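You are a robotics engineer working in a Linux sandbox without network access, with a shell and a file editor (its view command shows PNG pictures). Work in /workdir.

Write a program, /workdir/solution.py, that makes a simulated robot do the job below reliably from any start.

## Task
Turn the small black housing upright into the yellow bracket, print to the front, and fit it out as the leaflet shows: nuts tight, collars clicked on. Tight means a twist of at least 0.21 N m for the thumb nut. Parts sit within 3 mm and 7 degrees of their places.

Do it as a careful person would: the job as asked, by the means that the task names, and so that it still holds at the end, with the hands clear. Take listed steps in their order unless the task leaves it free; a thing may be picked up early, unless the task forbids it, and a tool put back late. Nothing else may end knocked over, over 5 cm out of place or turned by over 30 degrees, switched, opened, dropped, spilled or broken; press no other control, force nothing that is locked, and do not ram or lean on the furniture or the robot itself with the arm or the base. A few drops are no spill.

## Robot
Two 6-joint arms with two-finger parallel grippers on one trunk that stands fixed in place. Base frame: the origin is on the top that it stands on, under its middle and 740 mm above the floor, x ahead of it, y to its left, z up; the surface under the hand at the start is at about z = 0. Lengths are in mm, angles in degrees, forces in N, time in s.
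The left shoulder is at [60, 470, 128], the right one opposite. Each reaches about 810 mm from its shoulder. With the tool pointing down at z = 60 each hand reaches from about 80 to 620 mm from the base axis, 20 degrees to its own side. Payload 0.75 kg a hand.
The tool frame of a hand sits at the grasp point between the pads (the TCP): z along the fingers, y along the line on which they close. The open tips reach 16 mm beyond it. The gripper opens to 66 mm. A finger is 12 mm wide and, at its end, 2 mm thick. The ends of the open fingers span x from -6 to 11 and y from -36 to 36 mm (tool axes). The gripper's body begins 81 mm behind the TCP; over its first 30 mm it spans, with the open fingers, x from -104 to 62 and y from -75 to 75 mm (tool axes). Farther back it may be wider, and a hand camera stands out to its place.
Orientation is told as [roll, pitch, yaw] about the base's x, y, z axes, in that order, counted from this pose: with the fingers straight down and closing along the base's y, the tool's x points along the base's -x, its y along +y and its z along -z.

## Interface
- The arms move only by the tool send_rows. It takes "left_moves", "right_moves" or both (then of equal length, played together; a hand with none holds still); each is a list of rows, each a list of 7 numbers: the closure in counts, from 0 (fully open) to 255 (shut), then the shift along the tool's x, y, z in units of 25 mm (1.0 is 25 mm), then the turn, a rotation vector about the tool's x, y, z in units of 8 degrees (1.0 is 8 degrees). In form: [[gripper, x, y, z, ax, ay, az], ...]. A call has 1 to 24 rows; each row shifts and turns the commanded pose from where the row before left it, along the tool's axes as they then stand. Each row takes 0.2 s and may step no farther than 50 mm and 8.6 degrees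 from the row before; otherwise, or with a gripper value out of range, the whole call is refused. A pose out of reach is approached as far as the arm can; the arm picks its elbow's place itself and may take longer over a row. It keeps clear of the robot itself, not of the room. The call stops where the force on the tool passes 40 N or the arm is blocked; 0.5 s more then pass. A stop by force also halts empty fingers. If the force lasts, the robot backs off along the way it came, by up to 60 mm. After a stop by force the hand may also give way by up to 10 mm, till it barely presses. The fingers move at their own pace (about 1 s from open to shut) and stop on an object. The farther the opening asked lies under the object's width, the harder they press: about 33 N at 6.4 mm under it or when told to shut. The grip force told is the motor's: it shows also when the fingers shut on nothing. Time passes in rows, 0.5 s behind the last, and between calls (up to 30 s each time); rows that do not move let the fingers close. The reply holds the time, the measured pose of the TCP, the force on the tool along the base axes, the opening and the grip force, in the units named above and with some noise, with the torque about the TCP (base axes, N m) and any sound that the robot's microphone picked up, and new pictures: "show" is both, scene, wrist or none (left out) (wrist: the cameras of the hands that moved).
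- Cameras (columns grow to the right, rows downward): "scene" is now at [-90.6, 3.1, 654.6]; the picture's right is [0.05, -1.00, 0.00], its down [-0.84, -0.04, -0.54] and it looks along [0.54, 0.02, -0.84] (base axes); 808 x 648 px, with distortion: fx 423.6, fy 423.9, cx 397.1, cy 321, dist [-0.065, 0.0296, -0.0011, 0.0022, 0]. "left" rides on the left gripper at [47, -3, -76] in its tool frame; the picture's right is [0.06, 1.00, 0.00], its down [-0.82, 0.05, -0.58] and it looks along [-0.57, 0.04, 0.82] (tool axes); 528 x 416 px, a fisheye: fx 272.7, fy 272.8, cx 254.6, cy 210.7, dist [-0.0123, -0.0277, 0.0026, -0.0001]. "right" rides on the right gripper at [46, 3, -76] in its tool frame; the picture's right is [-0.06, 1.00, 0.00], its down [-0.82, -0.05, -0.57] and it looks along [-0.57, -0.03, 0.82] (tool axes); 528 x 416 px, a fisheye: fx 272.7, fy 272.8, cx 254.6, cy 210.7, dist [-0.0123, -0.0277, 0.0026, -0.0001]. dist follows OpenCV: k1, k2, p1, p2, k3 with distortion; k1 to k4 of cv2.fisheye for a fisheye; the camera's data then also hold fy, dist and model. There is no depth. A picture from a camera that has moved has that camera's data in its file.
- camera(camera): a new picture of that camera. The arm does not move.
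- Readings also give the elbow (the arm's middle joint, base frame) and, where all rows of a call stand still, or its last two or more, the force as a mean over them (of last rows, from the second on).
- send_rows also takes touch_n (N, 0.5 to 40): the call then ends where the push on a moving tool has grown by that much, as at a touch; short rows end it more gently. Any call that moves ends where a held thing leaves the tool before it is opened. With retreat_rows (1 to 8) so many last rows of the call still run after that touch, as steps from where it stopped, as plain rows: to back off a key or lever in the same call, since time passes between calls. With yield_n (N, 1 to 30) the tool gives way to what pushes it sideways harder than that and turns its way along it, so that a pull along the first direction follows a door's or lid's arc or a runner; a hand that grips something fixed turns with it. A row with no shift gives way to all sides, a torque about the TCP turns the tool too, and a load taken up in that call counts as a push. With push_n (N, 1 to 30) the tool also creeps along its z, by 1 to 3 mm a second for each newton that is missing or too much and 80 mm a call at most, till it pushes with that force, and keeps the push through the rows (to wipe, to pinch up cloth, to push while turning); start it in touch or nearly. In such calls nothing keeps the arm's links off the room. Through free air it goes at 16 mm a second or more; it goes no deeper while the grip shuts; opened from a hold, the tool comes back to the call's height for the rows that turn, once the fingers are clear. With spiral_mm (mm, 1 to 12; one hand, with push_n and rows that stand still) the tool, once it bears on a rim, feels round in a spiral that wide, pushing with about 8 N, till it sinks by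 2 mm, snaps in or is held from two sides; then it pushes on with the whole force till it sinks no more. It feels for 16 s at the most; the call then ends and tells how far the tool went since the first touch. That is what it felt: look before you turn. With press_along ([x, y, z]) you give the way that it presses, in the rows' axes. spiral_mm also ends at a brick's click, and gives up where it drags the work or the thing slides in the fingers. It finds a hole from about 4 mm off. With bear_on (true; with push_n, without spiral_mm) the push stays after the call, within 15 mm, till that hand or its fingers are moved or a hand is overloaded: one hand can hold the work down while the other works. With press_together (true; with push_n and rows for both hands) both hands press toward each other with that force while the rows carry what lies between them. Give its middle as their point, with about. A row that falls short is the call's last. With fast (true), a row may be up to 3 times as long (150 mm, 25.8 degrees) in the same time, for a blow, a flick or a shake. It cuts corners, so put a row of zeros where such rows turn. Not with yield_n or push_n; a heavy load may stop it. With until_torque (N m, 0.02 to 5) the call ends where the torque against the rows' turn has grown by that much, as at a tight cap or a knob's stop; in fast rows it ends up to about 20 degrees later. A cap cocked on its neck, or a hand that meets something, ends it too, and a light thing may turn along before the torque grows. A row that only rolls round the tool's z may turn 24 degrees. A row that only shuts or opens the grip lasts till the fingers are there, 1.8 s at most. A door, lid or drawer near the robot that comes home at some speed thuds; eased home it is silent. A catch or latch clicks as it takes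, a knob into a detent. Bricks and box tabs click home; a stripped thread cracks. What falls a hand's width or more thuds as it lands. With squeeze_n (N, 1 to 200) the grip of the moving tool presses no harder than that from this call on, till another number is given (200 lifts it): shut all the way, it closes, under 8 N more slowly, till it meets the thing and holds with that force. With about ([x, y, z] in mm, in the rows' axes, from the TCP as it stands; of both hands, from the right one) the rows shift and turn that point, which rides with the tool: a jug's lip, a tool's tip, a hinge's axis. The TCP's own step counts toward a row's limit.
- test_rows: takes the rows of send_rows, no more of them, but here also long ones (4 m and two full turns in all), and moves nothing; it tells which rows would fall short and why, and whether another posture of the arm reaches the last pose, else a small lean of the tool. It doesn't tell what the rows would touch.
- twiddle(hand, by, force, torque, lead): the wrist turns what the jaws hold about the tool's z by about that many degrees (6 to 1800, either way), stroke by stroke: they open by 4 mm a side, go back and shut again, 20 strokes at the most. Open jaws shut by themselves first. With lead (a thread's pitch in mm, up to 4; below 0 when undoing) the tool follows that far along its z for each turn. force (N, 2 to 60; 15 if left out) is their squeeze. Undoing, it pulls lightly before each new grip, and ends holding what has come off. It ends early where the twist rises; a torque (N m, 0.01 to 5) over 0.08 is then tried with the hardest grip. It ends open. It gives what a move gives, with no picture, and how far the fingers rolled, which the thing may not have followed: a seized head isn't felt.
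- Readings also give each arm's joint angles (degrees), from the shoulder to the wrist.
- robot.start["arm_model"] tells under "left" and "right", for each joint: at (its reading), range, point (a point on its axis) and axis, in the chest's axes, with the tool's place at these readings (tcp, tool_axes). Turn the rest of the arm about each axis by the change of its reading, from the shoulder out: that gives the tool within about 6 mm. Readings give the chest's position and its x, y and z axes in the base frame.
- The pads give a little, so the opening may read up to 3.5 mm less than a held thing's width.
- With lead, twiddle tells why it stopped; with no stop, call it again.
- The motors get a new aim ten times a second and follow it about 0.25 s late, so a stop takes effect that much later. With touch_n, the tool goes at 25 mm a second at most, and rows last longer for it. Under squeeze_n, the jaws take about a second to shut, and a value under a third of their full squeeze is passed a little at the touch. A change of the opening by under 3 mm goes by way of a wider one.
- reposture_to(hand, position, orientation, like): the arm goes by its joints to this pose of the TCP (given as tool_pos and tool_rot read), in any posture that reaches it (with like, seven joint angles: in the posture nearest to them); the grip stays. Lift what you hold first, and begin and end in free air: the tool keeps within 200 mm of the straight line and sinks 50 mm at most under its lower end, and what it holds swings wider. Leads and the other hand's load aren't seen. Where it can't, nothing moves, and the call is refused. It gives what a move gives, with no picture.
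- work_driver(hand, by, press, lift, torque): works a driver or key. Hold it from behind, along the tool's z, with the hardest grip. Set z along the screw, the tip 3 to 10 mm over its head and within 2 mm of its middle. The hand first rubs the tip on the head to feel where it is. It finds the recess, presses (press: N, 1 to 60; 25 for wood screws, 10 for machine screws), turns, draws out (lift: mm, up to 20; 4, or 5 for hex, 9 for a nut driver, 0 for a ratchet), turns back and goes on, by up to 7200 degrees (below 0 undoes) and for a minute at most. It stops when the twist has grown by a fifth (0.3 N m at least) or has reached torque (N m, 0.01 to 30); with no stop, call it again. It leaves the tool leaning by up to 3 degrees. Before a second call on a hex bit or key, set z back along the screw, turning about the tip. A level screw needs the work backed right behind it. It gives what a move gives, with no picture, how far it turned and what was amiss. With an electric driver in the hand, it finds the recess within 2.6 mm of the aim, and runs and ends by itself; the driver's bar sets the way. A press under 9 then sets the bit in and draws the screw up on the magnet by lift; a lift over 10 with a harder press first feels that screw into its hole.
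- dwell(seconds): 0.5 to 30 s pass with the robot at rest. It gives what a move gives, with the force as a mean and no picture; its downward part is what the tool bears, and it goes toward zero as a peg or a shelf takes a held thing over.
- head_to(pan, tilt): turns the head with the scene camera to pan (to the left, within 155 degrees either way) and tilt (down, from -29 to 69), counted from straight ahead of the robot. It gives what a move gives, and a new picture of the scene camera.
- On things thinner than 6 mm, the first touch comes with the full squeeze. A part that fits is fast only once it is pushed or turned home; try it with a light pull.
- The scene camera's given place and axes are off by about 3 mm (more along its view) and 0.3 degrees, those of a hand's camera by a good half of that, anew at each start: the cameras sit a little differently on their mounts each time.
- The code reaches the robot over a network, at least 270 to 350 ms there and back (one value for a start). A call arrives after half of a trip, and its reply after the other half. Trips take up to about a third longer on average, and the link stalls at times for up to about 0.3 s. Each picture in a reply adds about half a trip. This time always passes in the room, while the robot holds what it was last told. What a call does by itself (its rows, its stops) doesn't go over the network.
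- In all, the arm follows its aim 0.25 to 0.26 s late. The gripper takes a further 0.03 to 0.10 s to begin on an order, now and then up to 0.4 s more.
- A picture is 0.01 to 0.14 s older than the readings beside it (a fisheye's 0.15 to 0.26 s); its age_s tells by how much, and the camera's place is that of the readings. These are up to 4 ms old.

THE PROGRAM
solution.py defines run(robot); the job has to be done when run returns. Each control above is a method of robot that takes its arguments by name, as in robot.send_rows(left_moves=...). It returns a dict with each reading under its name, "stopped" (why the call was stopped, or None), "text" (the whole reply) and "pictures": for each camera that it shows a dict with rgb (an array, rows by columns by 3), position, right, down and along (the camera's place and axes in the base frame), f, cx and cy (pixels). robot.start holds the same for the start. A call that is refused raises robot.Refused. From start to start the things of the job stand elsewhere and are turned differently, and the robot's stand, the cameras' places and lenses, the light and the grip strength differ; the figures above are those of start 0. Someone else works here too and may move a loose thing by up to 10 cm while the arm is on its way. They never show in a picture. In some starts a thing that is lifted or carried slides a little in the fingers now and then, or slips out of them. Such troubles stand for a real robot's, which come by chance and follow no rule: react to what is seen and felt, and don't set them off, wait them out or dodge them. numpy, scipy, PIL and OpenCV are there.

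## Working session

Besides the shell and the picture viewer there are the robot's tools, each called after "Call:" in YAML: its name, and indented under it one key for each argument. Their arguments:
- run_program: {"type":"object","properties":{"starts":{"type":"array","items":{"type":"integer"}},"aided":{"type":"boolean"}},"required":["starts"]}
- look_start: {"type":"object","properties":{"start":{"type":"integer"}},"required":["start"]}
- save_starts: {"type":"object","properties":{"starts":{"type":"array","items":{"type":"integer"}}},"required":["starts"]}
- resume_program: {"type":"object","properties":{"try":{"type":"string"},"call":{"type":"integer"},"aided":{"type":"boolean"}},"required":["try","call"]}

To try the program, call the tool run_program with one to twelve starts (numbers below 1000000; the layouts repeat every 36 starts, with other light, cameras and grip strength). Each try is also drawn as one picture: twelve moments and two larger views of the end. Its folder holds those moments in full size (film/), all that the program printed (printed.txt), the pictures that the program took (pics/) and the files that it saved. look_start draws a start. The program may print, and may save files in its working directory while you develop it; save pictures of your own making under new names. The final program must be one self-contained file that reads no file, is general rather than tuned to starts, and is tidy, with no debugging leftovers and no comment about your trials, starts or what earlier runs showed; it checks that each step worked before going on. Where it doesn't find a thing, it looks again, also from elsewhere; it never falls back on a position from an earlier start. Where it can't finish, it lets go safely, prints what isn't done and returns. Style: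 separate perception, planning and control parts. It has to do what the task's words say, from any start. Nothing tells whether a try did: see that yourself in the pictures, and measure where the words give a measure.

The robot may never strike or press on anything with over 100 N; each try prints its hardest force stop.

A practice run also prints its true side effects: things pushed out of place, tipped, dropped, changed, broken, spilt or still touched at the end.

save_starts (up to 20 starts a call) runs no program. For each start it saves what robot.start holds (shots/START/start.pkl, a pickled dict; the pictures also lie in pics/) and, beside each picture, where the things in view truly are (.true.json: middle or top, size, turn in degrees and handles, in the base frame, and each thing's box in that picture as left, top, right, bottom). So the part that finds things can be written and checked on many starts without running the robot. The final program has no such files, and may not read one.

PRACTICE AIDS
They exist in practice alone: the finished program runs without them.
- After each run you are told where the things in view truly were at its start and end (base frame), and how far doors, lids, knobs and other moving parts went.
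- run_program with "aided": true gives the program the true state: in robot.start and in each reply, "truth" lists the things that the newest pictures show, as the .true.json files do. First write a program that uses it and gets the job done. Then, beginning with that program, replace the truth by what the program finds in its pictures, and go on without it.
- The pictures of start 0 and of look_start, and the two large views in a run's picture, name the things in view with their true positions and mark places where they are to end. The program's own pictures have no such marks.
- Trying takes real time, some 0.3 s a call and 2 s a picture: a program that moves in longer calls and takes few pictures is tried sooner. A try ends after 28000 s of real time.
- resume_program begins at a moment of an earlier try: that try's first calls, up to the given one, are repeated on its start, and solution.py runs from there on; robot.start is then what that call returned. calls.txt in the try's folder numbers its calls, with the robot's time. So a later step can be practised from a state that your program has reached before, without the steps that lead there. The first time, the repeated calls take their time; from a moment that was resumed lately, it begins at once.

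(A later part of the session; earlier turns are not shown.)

```bash
cd /workdir/dev; wc -l src/*.py exp/h.py exp/x12.py; cat src/00_head.py src/10_shapes.py src/15_things.py
```

```text
   81 src/00_head.py
   99 src/10_shapes.py
  109 src/15_things.py
  236 src/20_vision.py
   25 src/25_locate.py
   59 src/30_calib.py
  157 src/40_plan.py
  133 src/45_choose.py
   81 src/47_bench.py
  233 src/50_arm.py
  194 src/60_job.py
   95 exp/h.py
   27 exp/x12.py
 1529 total
"""Assemble the cable guide: housing, toe clamps, thumb nuts, spring, slider, spouts and collars.

Lengths are in mm, angles in degrees, poses are 4 x 4 matrices in the base frame.
The file has four parts: geometry, perception, planning and control.
"""
import copy
import itertools
from dataclasses import dataclass, field

import cv2
import numpy as np
from scipy.spatial import ConvexHull
from scipy.spatial.transform import Rotation

# ======================================================================================
# Geometry: poses and the shapes of the things
# ======================================================================================

UP = np.array([0.0, 0.0, 1.0])


def unit(v):
    v = np.asarray(v, float)
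    return v / (np.linalg.norm(v, axis=-1, keepdims=True) + 1e-12)


def turn(vector):
    """Rotation matrix of a rotation vector."""
    return cv2.Rodrigues(np.radians(np.asarray(vector, float)))[0]


def turn_vector(matrix):
    return Rotation.from_matrix(matrix).as_rotvec(degrees=True)


def pose(position=(0, 0, 0), rotation=np.eye(3)):
    out = np.eye(4)
    out[:3, :3], out[:3, 3] = rotation, position
    return out


def inverse(frame):
    return pose(-frame[:3, :3].T @ frame[:3, 3], frame[:3, :3].T)


def carry(frame, points):
    """Points given in a frame, in the frame's parent."""
    return np.asarray(points, float) @ frame[:3, :3].T + frame[:3, 3]


def shifted(frame, by):
    return pose(frame[:3, 3] + by, frame[:3, :3])


def nudge(step, pivot):
    """Rigid motion of a shift step[:3] and a turn step[3:] about a pivot."""
    rotation = turn(step[3:])
    return pose(pivot + step[:3] - rotation @ pivot, rotation)


def difference(goal, start):
    """Shift and turn, along the base axes, that lead from one pose to another."""
    return np.r_[goal[:3, 3] - start[:3, 3], turn_vector(goal[:3, :3] @ start[:3, :3].T)]


def displaced(frame, step):
    return pose(frame[:3, 3] + step[:3], turn(step[3:]) @ frame[:3, :3])


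def heading(vector):
    return float(np.degrees(np.arctan2(vector[1], vector[0])))


def angle_between(a, b):
    return float(np.degrees(np.arccos(np.clip(unit(a) @ unit(b), -1, 1))))


def wrapped(angle):
    return (angle + 180) % 360 - 180


# Typical colours of the surfaces. Only their differences across an edge are used.
COLOURS = {
    'table': (175, 163, 138), 'shade': (80, 72, 56), 'hole': (12, 12, 12), 'finger': (26, 24, 22),
    'yellow': (190, 148, 18),
    'black': (48, 48, 50),
    'orange': (215, 70, 32), 'orange side': (140, 42, 18),
    'brass': (180, 150, 55), 'brass side': (105, 78, 22),
    'green': (50, 140, 65), 'green side': (28, 80, 34),
    'white': (235, 230, 222), 'white side': (165, 160, 148),
    'steel': (150, 150, 152), 'steel side': (105, 103, 98),
    'grey': (125, 127, 133), 'grey side': (66, 66, 66),
}
SURFACE = {name: index for index, name in enumerate(COLOURS)}


class Solid:
    """Convex body between two matching outlines; the faces that look along `face` have the colour `top`."""

    def __init__(self, lower, upper, top, side=None, face=UP):
        lower, upper = np.asarray(lower, float), np.asarray(upper, float)
        self.corners = np.vstack([lower, upper])
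        planes = np.unique(np.round(ConvexHull(self.corners).equations, 6), axis=0)
        self.normals, self.offsets = planes[:, :3], planes[:, 3]
        side = side or (top + ' side' if top + ' side' in SURFACE else top)
        self.surfaces = np.where(self.normals @ face > 0.6, SURFACE[top], SURFACE[side])
        self.edges = [(a, b) for ring in (lower, upper) for a, b in zip(ring, np.roll(ring, 1, 0))]
        self.edges += list(zip(lower, upper))
        self.centre = (self.corners.min(0) + self.corners.max(0)) / 2
        self.radius = np.linalg.norm(self.corners - self.centre, axis=1).max()

    def cast(self, origin, rays):
        """Indices of the rays that hit, with the distance and the surface met."""
        to_centre = self.centre - origin
        near = np.flatnonzero((rays @ to_centre) ** 2 > to_centre @ to_centre - self.radius ** 2)
        slope = rays[near] @ self.normals.T
        reach = -(self.normals @ origin + self.offsets) / np.where(np.abs(slope) < 1e-9, 1e-9, slope)
        entry = np.where(slope < -1e-9, reach, -np.inf)
        depth = entry.max(1)
        hit = (depth > 0) & (depth < np.where(slope >= -1e-9, reach, np.inf).min(1))
        return near[hit], depth[hit], self.surfaces[entry[hit].argmax(1)]

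    def distance(self, points):
        """A lower bound of the distance to points, negative inside."""
        return (points @ self.normals.T + self.offsets).max(1)


class Shape:
    """Union of solids, with sample points along their edges."""

    def __init__(self, solids, spacing):
        self.solids = solids
        points, tangents = [], []
        for a, b in (edge for solid in solids for edge in solid.edges):
            length = np.linalg.norm(b - a)
            if length > 0.3:
                count = max(1, round(length / spacing))
                points.append(a + np.outer((np.arange(count) + 0.5) / count, b - a))
                tangents.append(np.tile((b - a) / length, (count, 1)))
        self.points, self.tangents = np.vstack(points), np.vstack(tangents)

    def around(self, middle, radius):
        """The same shape with only the sample points near a place."""
        part, near = copy.copy(self), np.linalg.norm(self.points - middle, axis=1) < radius
        part.points, part.tangents = self.points[near], self.tangents[near]
        return part


def prism(outline, low, high, top, side=None):
    return Solid([(x, y, low) for x, y in outline], [(x, y, high) for x, y in outline], top, side)


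def rectangle(x0, x1, y0, y1):
    return [(x0, y0), (x1, y0), (x1, y1), (x0, y1)]


def arc(x, y, radius, start=0, end=360, count=32):
    angles = np.radians(np.linspace(start, end, count, endpoint=end - start < 360))
    return list(zip(x + radius * np.cos(angles), y + radius * np.sin(angles)))


def rounded(x0, x1, y0, y1, radius):
    corners = rectangle(x0 + radius, x1 - radius, y0 + radius, y1 - radius)
    return [point for n, (x, y) in enumerate(corners) for point in arc(x, y, radius, 180 + 90 * n, 270 + 90 * n, 3)]


def cylinder(radius, low, high, top, side=None, y=0.0, x=0.0):
    return prism(arc(x, y, radius, count=32 if radius > 6 else 16), low, high, top, side)


def spot(radius, height, colour, y=0.0, x=0.0):
    """A round mark on a top face, such as the mouth of a hole."""
    return cylinder(radius, height - 0.1, height + radius * 0.002 + 0.02 / radius, colour, colour, y, x)


def slab(outline, front, back, top, side=None):
    """Prism along x with an outline in y and z; the face to the front has the colour `top`."""
    return Solid([(front, y, z) for y, z in outline], [(back, y, z) for y, z in outline], top, side, (-1, 0, 0))


# The bracket's frame: origin under its middle, FRONT toward -x. The housing's frame: origin in the
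# middle of its underside, print toward -x, tall tower toward +y.
POCKET_FLOOR = 12.0
WALL_TOP = 52.0
PEDESTAL_TOP = 60.6
STUD_Y, STUD_TOP = 105.1, 89.6
TALL_MOUTH = np.array([0.0, 30.0, 174.0])
SHORT_MOUTH = np.array([0.0, -30.0, 118.4])
CLAMP_HOLE = 18.0
FINGER_TIP = 16.0
TIP = np.array([3.0, 0.0, FINGER_TIP])  # the middle between the finger tips, in the tool frame
FULL_OPENING = 66.0


def bracket_shape():
    solids = [prism(rectangle(-50, 50, -135, 135), 2.5, 12.2, 'yellow')]
    for s in (-1, 1):
        solids += [prism(rectangle(-15.6, 15.6, s * 66, s * 122.1), 12.2, PEDESTAL_TOP, 'yellow'),
                   prism(rectangle(-24.4, 24.4, s * 52, s * 64.6), 12.2, WALL_TOP, 'yellow'),
                   prism(rectangle(s * 20.4, s * 24.4, -52, 52), 12.2, WALL_TOP - 0.1, 'yellow'),
                   cylinder(3.65, PEDESTAL_TOP, STUD_TOP, 'steel', 'steel', y=s * STUD_Y)]
        for t in (-1, 1):
            solids += [spot(4.5, 12.2, 'steel', s * 120, t * 36.4),
                       prism(rectangle(t * 12, t * 15.7, s * 67.4, s * 78.2), PEDESTAL_TOP, 65, 'yellow')]
    return Shape(solids, 4)


def housing_shape():
    wide, thick = 49.5, 18.7
    belly = arc(wide - 5.5, 5.5, 5.5, 270, 360, 4) + rectangle(-wide, wide, 0, 84.3)[2:] + arc(35 - wide, 35, 35, 180, 270, 9)
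    solids = [slab(belly, -thick, thick, 'black'),
              prism(rounded(-thick, thick, 10.7, wide, 2.5), 84.3, 159.8, 'black'),
              prism(rounded(-thick, thick, -wide, -10.7, 2.5), 84.3, 104.1, 'black'),
              slab(rectangle(-63.5, 63.5, 39.8, 47.3), -8.5, 8.5, 'black'),
              slab(rectangle(-40.1, 38.9, 46, 78.8), -thick - 0.02, 0.1 - thick, 'orange', 'orange')]
    for _, y, z in (TALL_MOUTH, SHORT_MOUTH):
        solids += [cylinder(15.4, z - 14.3, z, 'black', y=y), spot(11.45, z, 'hole', y)]
    for s, z in ((1, 63), (1, 91), (1, 142), (-1, 63), (-1, 91)):
        solids.append(slab(rectangle(s * (wide - 1), s * (wide + 1.8), z - 6, z + 6), -7.3, 7.3, 'orange', 'orange'))
    return Shape(solids, 3)


def robot_shape(shoulders):
    """The post of the scene camera and the feet of the arms."""
    solids = [cylinder(50, 0, 45, 'grey'), cylinder(42, 45, 85, 'grey'),
              Solid([(x, y, 85) for x, y in arc(-4, 0, 25, count=12)], [(x, y, 600) for x, y in arc(-131, 0, 25, count=12)], 'grey')]
    for x, y, _ in shoulders:
        plate = [(x + a * s, y + b * t) for a, b in ((102, 26), (26, 102)) for s in (-1, 1) for t in (-1, 1)]
        plate.sort(key=lambda corner: heading(np.subtract(corner, (x, y))))
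        solids += [prism(plate, 0, 20, 'black'), cylinder(70, 20, 80, 'black', y=y, x=x), cylinder(58, 80, 160, 'black', y=y, x=x),
                   prism(rectangle(x - 240, x - 50, y - 48, y + 48), 0, 80, 'black')]
    return Shape(solids, 50)


def finger_shape(opening):
    """Both fingers in the tool frame."""
    solids = []
    for s in (-1, 1):
        def at(x, y, z):
            return x, s * (opening / 2 + y), z
        solids += [Solid([at(8.3, 0.5, FINGER_TIP), at(-1.7, 0.5, FINGER_TIP), at(-1.7, 2.2, FINGER_TIP), at(8.3, 2.2, FINGER_TIP)],
                         [at(20.3, 5, -45), at(-25, 7.3, -45), at(-25, 29.5, -45), at(20.3, 29.5, -45)], 'finger'),
                   prism(rectangle(-25, 25, s * (opening / 2 + 7.5), s * (opening / 2 + 45)), -75, -45, 'finger')]
    return Shape(solids, 3)


def ring_shape(radius, height, bore, colour, inside):
    return Shape([cylinder(radius, 0, height, colour), spot(bore, height, inside)], 3)


@dataclass(frozen=True, eq=False)
class Kind:
    """A sort of thing. Its frame has the origin in the middle of its underside."""
    name: str
    shape: Shape
    height: float
    radius: float         # of a circle round it, seen from above
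    width: float = 0.0    # between the fingers
    grip: tuple = (0, 0, 0)  # the point that the finger tips go to
    round: bool = True
    depth_doubt: float = 1.2  # how well its size in a hand's picture tells its distance


BRACKET = bracket_shape()
# The leaflet stands like a tent. Its frame: origin under the middle of its lower front edge, print toward -x.
LEAFLET = Shape([Solid([(x, y, 0) for x, y in rectangle(0, 193, -210, 210)],
                       [(x, y, 265) for x, y in rectangle(132, 138, -210, 210)], 'white', 'white')], 10)
HOUSING = Kind('housing', housing_shape(), 174, 64, 41.5, (0, 30, 128), round=False)
CLAMP = Kind('toe clamp', Shape([prism(rectangle(-34, 34, -11, 11), 0, 12, 'steel', 'shade'),
                                 spot(5.4, 12, 'hole', x=CLAMP_HOLE)], 2), 12, 36, 22, (16, 0, 4), round=False)
NUT = Kind('thumb nut', Shape([cylinder(8, 0, 6, 'brass'), cylinder(14.6, 6, 16, 'brass'), spot(5, 16, 'hole')], 3), 16, 15, 30, (0, 0, 4),
           depth_doubt=3.0)
SPRING = Kind('spring', ring_shape(10.2, 45, 6.5, 'green', 'green side'), 45, 11, 21, (0, 0, 32))
SLIDER = Kind('slider', ring_shape(11, 14, 6, 'white', 'white side'), 14, 11, 22, (0, 0, 7.5))
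SPOUT = Kind('hose spout', Shape([cylinder(11, 0, 14, 'grey'), cylinder(15.5, 14, 17, 'grey'), cylinder(10.2, 17, 50, 'grey'),
                                  spot(7, 50, 'hole')], 3), 50, 16, 20, (0, 0, 30))
COLLAR = Kind('collar', ring_shape(20, 20.5, 11.4, 'orange', 'orange side'), 20.5, 20, 40, (0, 0, 8))


@dataclass(eq=False)
class Thing:
    kind: Kind
    pose: np.ndarray

    @property
    def body(self):
        return self.kind.shape, self.pose
```

```bash
cd /workdir/dev; cat src/50_arm.py
```

```text
# ======================================================================================
# Control: one arm
# ======================================================================================

def joint_play(posture):
    """How far friction holds each joint back from its aim; the shoulder's grows with the reach."""
    return np.array([0.13, 0.3 + 0.0016 * np.hypot(*(posture.points[3] - posture.points[0])[:2]), 0.36, 0.18, 0.2, 0.18])



def closure_for(opening):
    return 255 * (1 - np.clip(opening / FULL_OPENING, 0, 1))


class Trouble(Exception):
    """A step did not go as planned."""


class Link:
    """The robot's controls and its newest readings."""

    def __init__(self, robot):
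        self.robot = robot
        self.readings = robot.start

    def call(self, control, **arguments):
        reply = getattr(self.robot, control)(**arguments)
        if 'left_tool_pos' in reply:
            self.readings = reply
        return reply

    def picture(self, camera):
        return Picture(self.call('camera', camera=camera)['pictures'][camera])


class Arm:
    """Moves one hand. `aim` is what the motors are told, `reading` what they tell, `tool` where the hand truly is."""

    def __init__(self, link, side):
        start = link.readings
        self.link, self.side = link, side
        self.linkage = Linkage(start['arm_model'][side], np.array(start['chest position']))
        self.error = PoseError(self.linkage)
        self.aim = self.reading
        self.told_mount = inverse(self.reading) @ Picture(start['pictures'][side]).pose
        self.mount = self.told_mount
        self.mount_doubt = np.diag([2.5, 2.5, 2.5, 0.1, 0.1, 0.1]) ** 2
        self.closure = 0.0
        self.held = None
        self.in_hand = self.as_gripped = None
        self.parked = False

    def read(self, name):
        return self.link.readings[f'{self.side}_{name}']

    @property
    def reading(self):
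        return pose(self.read('tool_pos'), tool_rotation(*self.read('tool_rot')[::-1]))

    @property
    def tool(self):
        return self.error.true(self.reading)

    @property
    def opening(self):
        return self.read('width')

    @property
    def twist(self):
        """The torque with which the hand turns what it holds."""
        return float(-np.dot(self.read('torque'), self.reading[:3, 2]))

    def send(self, rows, **options):
        moves = [[float(value) for value in (self.closure, *row)] for row in rows]
        reply = self.link.call('send_rows', **{f'{self.side}_moves': moves}, **options)
        short = bool(reply['stopped']) or 'out of reach' in reply['text']
        if short:
            self.aim = self.reading
        return dict(reply, short=short)

    def play(self, aims, rest=0, **options):
        """Sends aims as rows. The reply's 'short' tells whether they ended early."""
        rows = []
        for aim in aims:
            step = difference(aim, self.aim)
            count = int(np.ceil(max(np.linalg.norm(step[:3]) / 48, np.linalg.norm(step[3:]) / 8.4, 0.1)))
            for _ in range(count):
                local = step.reshape(2, 3) @ self.aim[:3, :3] / count
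                rows.append([*local[0] / 25, *local[1] / 8])
                self.aim = displaced(self.aim, step / count)
        rows += [np.zeros(6)] * rest
        for first in range(0, len(rows), 24):
            reply = self.send(rows[first:first + 24], **options)
            if reply['short']:
                break
        return reply

    def follow(self, path, **options):
        """Moves along true poses through free air, leading each joint by as much as its friction holds it back."""
        posture = self.linkage.posture(self.reading)
        most = 1.6 * joint_play(posture)
        lead = np.clip(wrapped(self.linkage.posture(self.aim).joints - posture.joints), -most, most)
        self.aim, aims = posture.bent(lead), []
        for tool in path:
            before, posture = posture, self.linkage.posture(self.error.reading(tool))
            play = joint_play(posture)
            limit = np.maximum(play, np.abs(lead)) if len(path) < 4 else play
            lead = np.clip(lead + play * (posture.joints - before.joints) / 0.06, np.where(lead < 0, -limit, -play), np.where(lead > 0, limit, play))
            aims.append(posture.bent(lead))
        return self.play(aims, **options)

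    def relax(self, rest=0):
        """Aims at where the hand is, so that it neither creeps nor presses."""
        return self.play([self.reading], rest)

    def lower(self, goal, heights):
        """Comes down toward a goal in stages; each stage makes up for the miss of the one before."""
        for height in heights:
            self.follow(leg(self.tool, shifted(goal, height * UP), step=16), rest=1)

    def rise(self, height):
        return self.follow(leg(self.tool, shifted(self.tool, height * UP), step=12))

    def check_load(self):
        if self.held and self.opening < self.held.kind.width - 6:
            name, self.held = self.held.kind.name, None
            raise Trouble(f'the {name} has slipped out')

    def miss(self, goal, point):
        """What a point of the tool frame still has to go to its place at the goal."""
        return carry(goal, point) - carry(self.tool, point)

    def bear(self, aims=(), force=2.5):
        """Follows aims while it sinks until it bears on something."""
        down = [float(value) for value in -self.tool[2, :3]]
        reply = self.play(aims, 3 * (not aims), push_n=force, press_along=down)
        self.aim = shifted(self.aim, (self.reading[2, 3] - self.aim[2, 3]) * UP)
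        self.check_load()
        return reply

    def feel_in(self, goal, point, within, twist=0.0):
        """Sinks to a goal, and circles lightly wherever it is held up. Tells whether it has got there."""
        self.bear()
        radius = 2.0
        while (height := -self.miss(goal, point)[2]) > within and radius < 6:
            log('feel', radius, -self.miss(goal, point), 'F', self.read('force'))
            middle, pivot = self.aim, carry(self.aim, point)
            self.bear([nudge(radius * np.array([np.cos(a), np.sin(a), 0, 0, 0, twist * np.sin(2 * a)]), pivot) @ middle
                       for a in np.radians(np.arange(0, 391, 30))] + [middle])
            if height + self.miss(goal, point)[2] > 3:
                radius = 2.0
                self.relax()
            else:
                radius += 1.0
        log('felt', -self.miss(goal, point), 'F', self.read('force'))
        self.relax()
        return height <= within

    def tip_in(self, mouth, point, lean=8.0):
        """Gets a close-fitting part into a bore: tipped, its low edge dips in and leads it as it slides across.

        `mouth` is the tool pose at which the part's end, `point`, stands upright in the mouth of the bore.
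        """
        pivot, ahead = carry(mouth, point), unit(mouth[:3, 0] * [1, 1, 0])
        ahead = max((ahead, -ahead), key=lambda way: min(15, self.linkage.posture(leaning(mouth, pivot, way, lean)).slack))
        aside = np.cross(UP, ahead)
        for offset in (0.0, 1.8, -1.8):
            self.lower(shifted(leaning(mouth, pivot, ahead, lean), offset * aside - 3 * ahead), (10, 4))
            self.bear()
            for _ in range(3):
                log('tip', offset, -self.miss(mouth, point) @ np.c_[ahead, aside, UP], 'F', self.read('force'))
                if self.miss(mouth, point)[2] > 5.5:
                    break
                self.bear([shifted(self.aim, 0.55 * k * ahead + 1.8 * np.sin(k * np.pi / 2) * aside) for k in range(1, 9)])
            log('tipped', offset, -self.miss(mouth, point) @ np.c_[ahead, aside, UP], 'F', self.read('force'))
            self.relax()
            if self.miss(mouth, point)[2] > 3:
                self.bear([leaning(self.aim, carry(self.aim, point), ahead, -lean * share) for share in np.linspace(0.2, 1, 5)])
                self.relax()
                return True
            self.rise(12)
        return False

    def roll(self, opening, angle, **options):
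        """Sets the fingers, then turns the last joint alone."""
        self.closure = closure_for(opening)
        count = int(np.ceil(abs(angle) / 24))
        self.aim = self.aim @ pose(rotation=turn(angle * UP))
        return self.send([np.zeros(6)] + [np.r_[0, 0, 0, 0, 0, angle / count / 8]] * count, **options)

    def set_fingers(self, opening, **options):
        self.closure = closure_for(opening)
        return self.play([], rest=1, **options)

    def look(self):
        """A picture of the hand's camera, placed where the camera is believed to be."""
        picture = self.link.picture(self.side)
        picture.reading = picture.pose @ inverse(self.told_mount)
        self.place_camera(picture)
        return picture

    def place_camera(self, picture):
        picture.tool = self.error.true(picture.reading)
        picture.pose = picture.tool @ self.mount

    def own_bodies(self, picture):
        """The fingers and what they hold."""
        bodies = [(finger_shape(self.opening), picture.tool)]
        return bodies + ([(self.held.kind.shape, picture.tool @ self.in_hand)] if self.held else [])

    def calibrate_mount(self, picture):
        """Finds the camera's place on the gripper from where it sees the open fingers."""
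        picture.pose = self.mount
        fit = fit_edges(picture, [(finger_shape(self.opening), pose())], [], TIP, self.mount_doubt,
                        search=10 * (self.mount_doubt[1, 1] > 1), clear=0)
        if fit.score > 0.6:
            self.mount = inverse(fit.motion) @ self.mount
            self.mount_doubt = np.linalg.inv(np.linalg.inv(self.mount_doubt) + fit.information)
        self.place_camera(picture)
        return fit

    def localise(self, picture, fixed, others):
        """Learns where the hand is from the fixed bodies in its picture."""
        doubt = self.error.doubt(picture.reading)
        blur = np.sqrt(np.trace(doubt[:3, :3])) * 1.5 + np.sqrt(np.trace(doubt[3:, 3:])) * 5
        fit = fit_edges(picture, fixed, others + self.own_bodies(picture), picture.tool[:3, 3], 4 * doubt + np.diag([1, 1, 1, 0.1, 0.1, 0.1]),
                        search=int(np.clip(2 * blur, 8, 44)), reaches=(10, 6, 4, 2.5) if blur > 8 else (5, 3, 2))
        if fit.score > 0.5 and fit.count > 40:
            self.error.learn(picture.reading, fit.information, -fit.evidence, [0.15, 0.15, 0.15, 0.05, 0.05, 0.05])
            self.place_camera(picture)
        return fit
```

```bash
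cd /workdir/dev; cat src/60_job.py exp/h.py exp/x12.py
```

```text
# ======================================================================================
# Control: the job
# ======================================================================================

class Job:
    def __init__(self, robot):
        self.link = Link(robot)
        self.arms = {side: Arm(self.link, side) for side in ('left', 'right')}
        self.bench = Bench(robot_shape([arm.linkage.shoulder for arm in self.arms.values()]))

    # ---- moving about

    def go(self, arm, goal, rest=0):
        """Takes a clear route to a tool pose."""
        load = (arm.held.kind.shape, arm.in_hand) if arm.held else None
        opening = max(arm.opening, FULL_OPENING * (1 - arm.closure / 255))
        path = plan_route(Surroundings(arm.linkage, self.bench.bodies(arm.held), opening, load), arm.tool, goal)
        if path is None:
            raise Trouble('there is no clear route')
        arm.parked = False
        reply = arm.follow(path, rest=rest)
        arm.check_load()
        if reply['short']:
            raise Trouble('the arm was stopped on its way')

    def park(self, *arms):
        for arm in arms or self.arms.values():
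            if not arm.parked:
                self.go(arm, parking_pose(arm.linkage))
                arm.parked = True

    def observe(self, arm):
        """A picture from a hand at rest, whose pose is corrected by the bracket in it."""
        arm.relax()
        picture = arm.look()
        fit = arm.localise(picture, self.bench.landmarks(), self.bench.clutter(arm.held))
        log('localise', round(fit.score, 2), fit.count, fit.step)
        return picture

    def calibrate(self, arm):
        """Learns the arm's errors from a few views of the bracket."""
        self.park(*(other for other in self.arms.values() if other is not arm))
        good = 0
        for goal in calibration_views(Surroundings(arm.linkage, self.bench.bodies(), FULL_OPENING), self.bench.bracket):
            self.go(arm, goal, rest=1)
            arm.relax()
            picture = arm.look()
            arm.calibrate_mount(picture)
            fit = arm.localise(picture, self.bench.landmarks(), self.bench.clutter())
            log('calibrate', arm.side, arm.mount[:3, 3], round(fit.score, 2), fit.count, fit.step)
            keep(picture, 'cal', B=self.bench.bracket)
            good += fit.score > 0.7
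            if good == 4:
                return
        if good < 2:
            raise Trouble(f'the {arm.side} hand does not find the bracket')

    # ---- picking up and putting down

    def measure(self, arm, thing):
        """Where the hand sees a thing on the table."""
        picture = self.observe(arm)
        fit = fit_resting(picture, thing, self.bench.bodies(thing) + arm.own_bodies(picture))
        log('measure', thing.kind.name, round(fit.score, 2), fit.count, fit.step)
        keep(picture, 'measure', B=self.bench.bracket, thing=fit.motion @ thing.pose, kind=thing.kind.name, w=arm.opening)
        if fit.score < 0.45:
            raise Trouble(f'the {thing.kind.name} is not where it was')
        return fit.motion @ thing.pose

    def measure_load(self, arm, picture):
        """Corrects the pose of the held thing in the hand."""
        fit = fit_held(picture, arm.held.kind, arm.as_gripped, [(finger_shape(arm.opening), picture.tool)] + self.bench.bodies(arm.held))
        log('load', round(fit.score, 2), fit.count, (fit.step.reshape(2, 3) @ picture.tool[:3, :3]).ravel())
        if fit.score > 0.35:
            arm.in_hand = inverse(picture.tool) @ fit.motion @ picture.tool @ arm.as_gripped
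        keep(picture, 'load', B=self.bench.bracket, thing=picture.tool @ arm.in_hand, kind=arm.held.kind.name, w=arm.opening, H=self.bench.housing and self.bench.housing.pose)

    def pick(self, arm, thing, grasp):
        kind = thing.kind
        arm.closure = closure_for(kind.width + 20)
        self.go(arm, shifted(thing.pose @ grasp, 42 * UP), rest=1)
        seen = self.measure(arm, thing)
        goal = seen @ grasp
        arm.lower(goal, (12, 4, 0))
        miss = difference(goal, arm.tool)
        log('at grasp', miss)
        if np.linalg.norm(miss[:3]) > 3.5:
            raise Trouble(f'the fingers did not get round the {kind.name}')
        arm.relax()
        arm.set_fingers(0)
        log('closed', arm.opening, difference(goal, arm.tool))
        if abs(arm.opening - kind.width) > 5:
            raise Trouble(f'the fingers missed the {kind.name}')
        arm.held, arm.in_hand = thing, inverse(arm.tool) @ seen
        arm.in_hand[1, 3] -= carry(arm.in_hand, kind.grip)[1]
        arm.as_gripped = arm.in_hand
        arm.rise(30)
        arm.check_load()

    def let_go(self, arm, rise):
        """Opens a little and draws the fingers off the held thing."""
        thing, arm.held = arm.held, None
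        arm.relax()
        arm.set_fingers(thing.kind.width + 10)
        arm.rise(rise)

    def set_down(self, arm, goal):
        """Stands the held thing on the table."""
        thing = arm.held
        self.go(arm, shifted(goal, 26 * UP) @ inverse(arm.in_hand), rest=1)
        self.measure_load(arm, self.observe(arm))
        tool = goal @ inverse(arm.in_hand)
        arm.lower(tool, (14, 7))
        arm.bear(force=4)
        log('down', difference(arm.tool @ arm.in_hand, goal), arm.read('force'))
        thing.pose = shifted(goal, difference(arm.tool @ arm.in_hand, goal)[:3] * [1, 1, 0])
        self.let_go(arm, thing.kind.height - thing.kind.grip[2] + 18)

    def bring(self, step):
        """Gets a part for a step into a hand, by way of a stop on the table if need be. Returns the arm and the goal."""
        for _ in range(4):
            thing, plan = self.bench.plan(step, {side: arm.linkage for side, arm in self.arms.items()})
            if not plan:
                raise Trouble(f'no {step.kind.name} can be reached')
            log('PLAN', step.name, thing.pose[:3, 3], [(t.side, tool_angles(t.grasp), t.goal[:3, 3], round(t.effort)) for t in plan])
            arm = self.arms[plan[0].side]
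            self.park(*(other for other in self.arms.values() if other is not arm))
            self.pick(arm, thing, plan[0].grasp)
            if len(plan) == 1:
                return arm, plan[0].goal
            self.set_down(arm, plan[0].goal)
        raise Trouble(f'the {step.kind.name} does not get to its place')

    # ---- fitting

    def align(self, arm, step, goal):
        """Holds the part just over its place, lined up by the camera. Returns the pose for the part."""
        self.go(arm, goal @ pose(step.aside + (step.entry + 24) * UP) @ inverse(arm.in_hand), rest=1)
        for heights in ((step.entry + 18, step.entry + 12), ()):
            picture = self.observe(arm)
            self.measure_load(arm, picture)
            seen = goal
            if step.on_housing:
                fit = fit_tower(picture, self.bench.housing, step.place[1, 3], arm.own_bodies(picture) + self.bench.bodies(self.bench.housing, arm.held))
                log('tower', round(fit.score, 2), fit.count, fit.step)
                seen = fit.motion @ goal if fit.score > 0.4 else goal
            arm.lower(seen @ pose(np.multiply(step.aside, 0.5)) @ inverse(arm.in_hand), heights)
        return seen

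    def insert(self, arm, step, goal):
        """Feels the held part into its place."""
        tool, point = goal @ inverse(arm.in_hand), carry(arm.in_hand, step.point)
        if not step.snug:
            arm.lower(tool, (step.entry + 7, step.entry + 3))
        elif not arm.tip_in(shifted(tool, step.entry * UP), point):
            return False
        return arm.feel_in(tool, point, step.within, twist=0.8 * (not step.kind.round))

    def screw_down(self, arm, nut):
        """Runs a nut down its stud in strokes of the last joint, and tightens it."""
        grip = nut.pose[:3, 3] * [1, 1, 0] + (PEDESTAL_TOP + CLAMP.height + 8) * UP
        outward = unit((grip - self.bench.bracket[:3, 3]) * [1, 1, 0])
        start, stroke = plan_strokes(Surroundings(arm.linkage, self.bench.bodies(nut), NUT.width + 10), grip, outward)
        log('strokes', stroke, start is not None and tool_angles(start))
        if stroke < 20:
            raise Trouble('there is no room to turn the nut')
        arm.closure = closure_for(NUT.width + 12)
        middle = start @ pose(rotation=turn(stroke / 2 * UP))
        self.go(arm, shifted(middle, 30 * UP), rest=1)
        arm.lower(middle, (12, 5, 0))
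        arm.relax()
        log('round the nut', -arm.miss(middle, FINGER_TIP * UP))
        rolled = lambda: turn_vector(start[:3, :3].T @ arm.tool[:3, :3])[2]
        total = 0.0
        while total < 4000:
            arm.roll(NUT.width + 10, -rolled(), squeeze_n=12)
            reply = arm.roll(0, stroke, until_torque=0.15)
            total += rolled()
            log('stroke', round(total), round(rolled()), -arm.miss(middle, FINGER_TIP * UP), arm.opening, round(arm.twist, 2), arm.read('force'), reply['t'])
            if reply['short']:
                break
        arm.roll(NUT.width + 10, -rolled())
        arm.set_fingers(0, squeeze_n=200)
        for k in range(14):
            arm.play([arm.aim @ pose(rotation=turn(2 * UP))], rest=2)
            log('tighten', round(rolled(), 1), round(arm.twist, 3), arm.read('grip_force'))
            if arm.twist > 0.35:
                break
        arm.relax()
        arm.set_fingers(NUT.width + 10)
        arm.roll(NUT.width + 10, stroke / 2 - rolled())
        arm.rise(35)


# ---------------- development harness ----------------
import pickle, time, os, traceback
np.set_printoptions(suppress=True, precision=1, linewidth=200)
_LOG = open('log.txt', 'a', buffering=1)
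def log(*a):
    print(f'[{Spy.n}]', *a, file=_LOG)
class Spy:
    n = 0
    calls = []
    pics = 0
    def __init__(self, robot):
        self.robot = robot; self.start = robot.start; self.Refused = robot.Refused; self.truth = robot.start.get('truth')
    def __getattr__(self, name):
        def call(**k):
            r = getattr(self.robot, name)(**k)
            Spy.n += 1
            if r.get('truth') is not None: self.truth = r['truth']
            extra = [l for l in r['text'].split('\n') if l.strip() and not l.startswith(('t:', 'left_', 'right_', 'chest', 'head pan', 'left joints allow', 'right joints allow'))]
            opts = {a: b for a, b in k.items() if not a.endswith('_moves')}
            if name != 'camera' and (extra or opts or r.get('stopped')): log('   ', name, opts, r.get('stopped') or '', *extra)
            Spy.calls.append((Spy.n, name, k, {a: b for a, b in r.items() if a != 'pictures'}))
            return r
        return call
def keep(picture, tag, **more):
    d = dict(rgb=picture.rgb, pose=picture.pose, focal=picture.focal, middle=picture.middle, k=picture.k, fisheye=picture.fisheye,
             tool=getattr(picture, 'tool', None), reading=getattr(picture, 'reading', None), **more)
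    pickle.dump(d, open(f'k{Spy.n:04d}_{tag}.pkl', 'wb'))
AIMS = []
_play = Arm.play
def play(self, aims, rest=0, **o):
    before = self.aim
    r = _play(self, aims, rest, **o)
    AIMS.append(dict(n=Spy.n, side=self.side, before=before, aim=self.aim, reading=self.reading, q=self.read('joint angles'), F=self.read('force'), T=self.read('torque'), rest=rest, short=r['short'], t=r['t'], o=o))
    return r
Arm.play = play
def finish():
    pickle.dump(dict(calls=Spy.calls, aims=AIMS), open('calls.pkl', 'wb'))
def truth_thing(t):
    kind = {'small black housing': HOUSING, 'green spring': SPRING, 'white slider': SLIDER, 'toe clamp': CLAMP, 'grey hose spout': SPOUT, 'thumb nut': NUT, 'orange collar': COLLAR}.get(t['name'])
    if kind is None: return None
    if kind is HOUSING and t['tilt'] > 45: return Thing(kind, pose(t['centre'], turn([0, 0, t['yaw'] + 90]) @ turn([0, 90, 0])) @ pose([0, 0, -87]))
    return Thing(kind, pose([*t['centre'][:2], t['foot_top_z'][0]], turn([0, 0, t['yaw']])))
def quick_bracket(p):
    t = p.tone
    m = ((t[..., 2] > 0.85) & (t[..., 1] < 0.55) & (t[..., 1] > 0.1)).astype('uint8')
    n, lab, st, cen = cv2.connectedComponentsWithStats(m)
    i = 1 + np.argmax(st[1:, 4])
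    c = p.on_plane(cen[i], 28)
    F = pose([c[0], c[1], 0])
    for search in (14, 0):
        f = fit_edges(p, [(BRACKET, F)], [], F[:3, 3], [10, 10, .01, .01, .01, 3], search=search, reaches=(4, 3, 2, 1.5))
        F = f.motion @ F
    log('bracket', F[:3, 3], round(heading(F[:3, 0]), 2), f.score)
    return F
def checkpoint(name, state):
    link = state.link; robot = link.robot; link.robot = None
    readings = link.readings; link.readings = {k: v for k, v in readings.items() if k != 'pictures'}
    import io
    class P(pickle.Pickler):
        def persistent_id(self, o):
            for k, v in globals().items():
                if o is v and isinstance(o, (Kind, Shape, type)) and k.isidentifier() and (not isinstance(o, type) or o.__module__ == Arm.__module__): return k
    with open(f'cp_{name}.pkl', 'wb') as f: P(f).dump((Spy.n, state))
    link.robot = robot; link.readings = readings
    log('CHECKPOINT', name)
def restore(path, robot):
    class U(pickle.Unpickler):
        def persistent_load(self, k): return globals()[k]
    Spy.n, state = U(open(path, 'rb')).load()
    state.link.robot = robot
    return state
def run(robot):
    try: experiment(Spy(robot))
    except Exception: log(traceback.format_exc()); print(traceback.format_exc()[-1200:])
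    finally: finish()

def truth_survey(job):
    p = job.link.picture('scene'); tr = job.link.robot.truth; keep(p, 'scene', truth=tr)
    b = job.bench
    if b.bracket is None:
        b.bracket = quick_bracket(p)
        for t in tr:
            if t['name'] == 'leaflet': b.leaflet = pose([*t['centre'][:2], 0], turn([0, 0, t['yaw'] + 90])) @ pose([-96.5, 0, 0])
        b.loose = [t for t in map(truth_thing, tr) if t]
    log('TRUTH', [(t['name'][-6:], t['centre'], t['yaw'], t['tilt']) for t in tr if t['centre'][2] > 40 and t['name'] != 'leaflet' or t['tilt']])
def where(a, tool, tag):
    log(tag, 'off', difference(a.tool, tool), 'F', a.read('force'), 'T', a.read('torque'), 'w', a.opening, 't', a.link.readings['t'])
def done(job, step, thing, frame):
    job.bench.loose.remove(thing); thing.pose = frame; job.bench.fitted[step.name] = thing
def start_job(robot):
    job = Job(robot)
    for a in job.arms.values(): a.follow(leg(a.tool, parking_pose(a.linkage))); a.parked = True
    truth_survey(job)
    for s in ('right', 'left'): job.calibrate(job.arms[s])
    return job
def whole(job, steps):
    for step in steps:
        tag = step.name.replace(' ', '_')
        arm, goal = job.bring(step); thing = arm.held
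        seen = job.align(arm, step, goal)
        checkpoint(tag + '_over', job)
        ok = job.insert(arm, step, seen); log('INSERTED', step.name, ok)
        if step.kind is COLLAR and ok:
            for n in (5, 10, 15, 20, 25):
                r = arm.bear(force=n); log('collar', n, -arm.miss(seen @ inverse(arm.in_hand), TIP), arm.read('force'), r.get('sound'))
            arm.relax()
        job.measure_load(arm, job.observe(arm))
        if not ok: return
        done(job, step, thing, goal)
        job.let_go(arm, thing.kind.height - thing.kind.grip[2] + 25)
        keep(job.observe(arm), 'after', B=job.bench.bracket, H=job.bench.housing.pose, w=arm.opening, thing=thing.pose, kind=thing.kind.name)
        if step.kind is NUT:
            checkpoint(tag + '_on', job)
            job.screw_down(arm, thing)
            thing.pose = shifted(thing.pose, -7.5 * UP)
            keep(job.observe(arm), 'after', B=job.bench.bracket, H=job.bench.housing.pose, w=arm.opening, thing=thing.pose, kind=thing.kind.name)
        if step.kind in (SPRING, SLIDER): del job.bench.fitted[step.name]
        job.park(); truth_survey(job)
        checkpoint(tag, job)
def experiment(robot):
    job = start_job(robot)
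    whole(job, assembly_steps())
```

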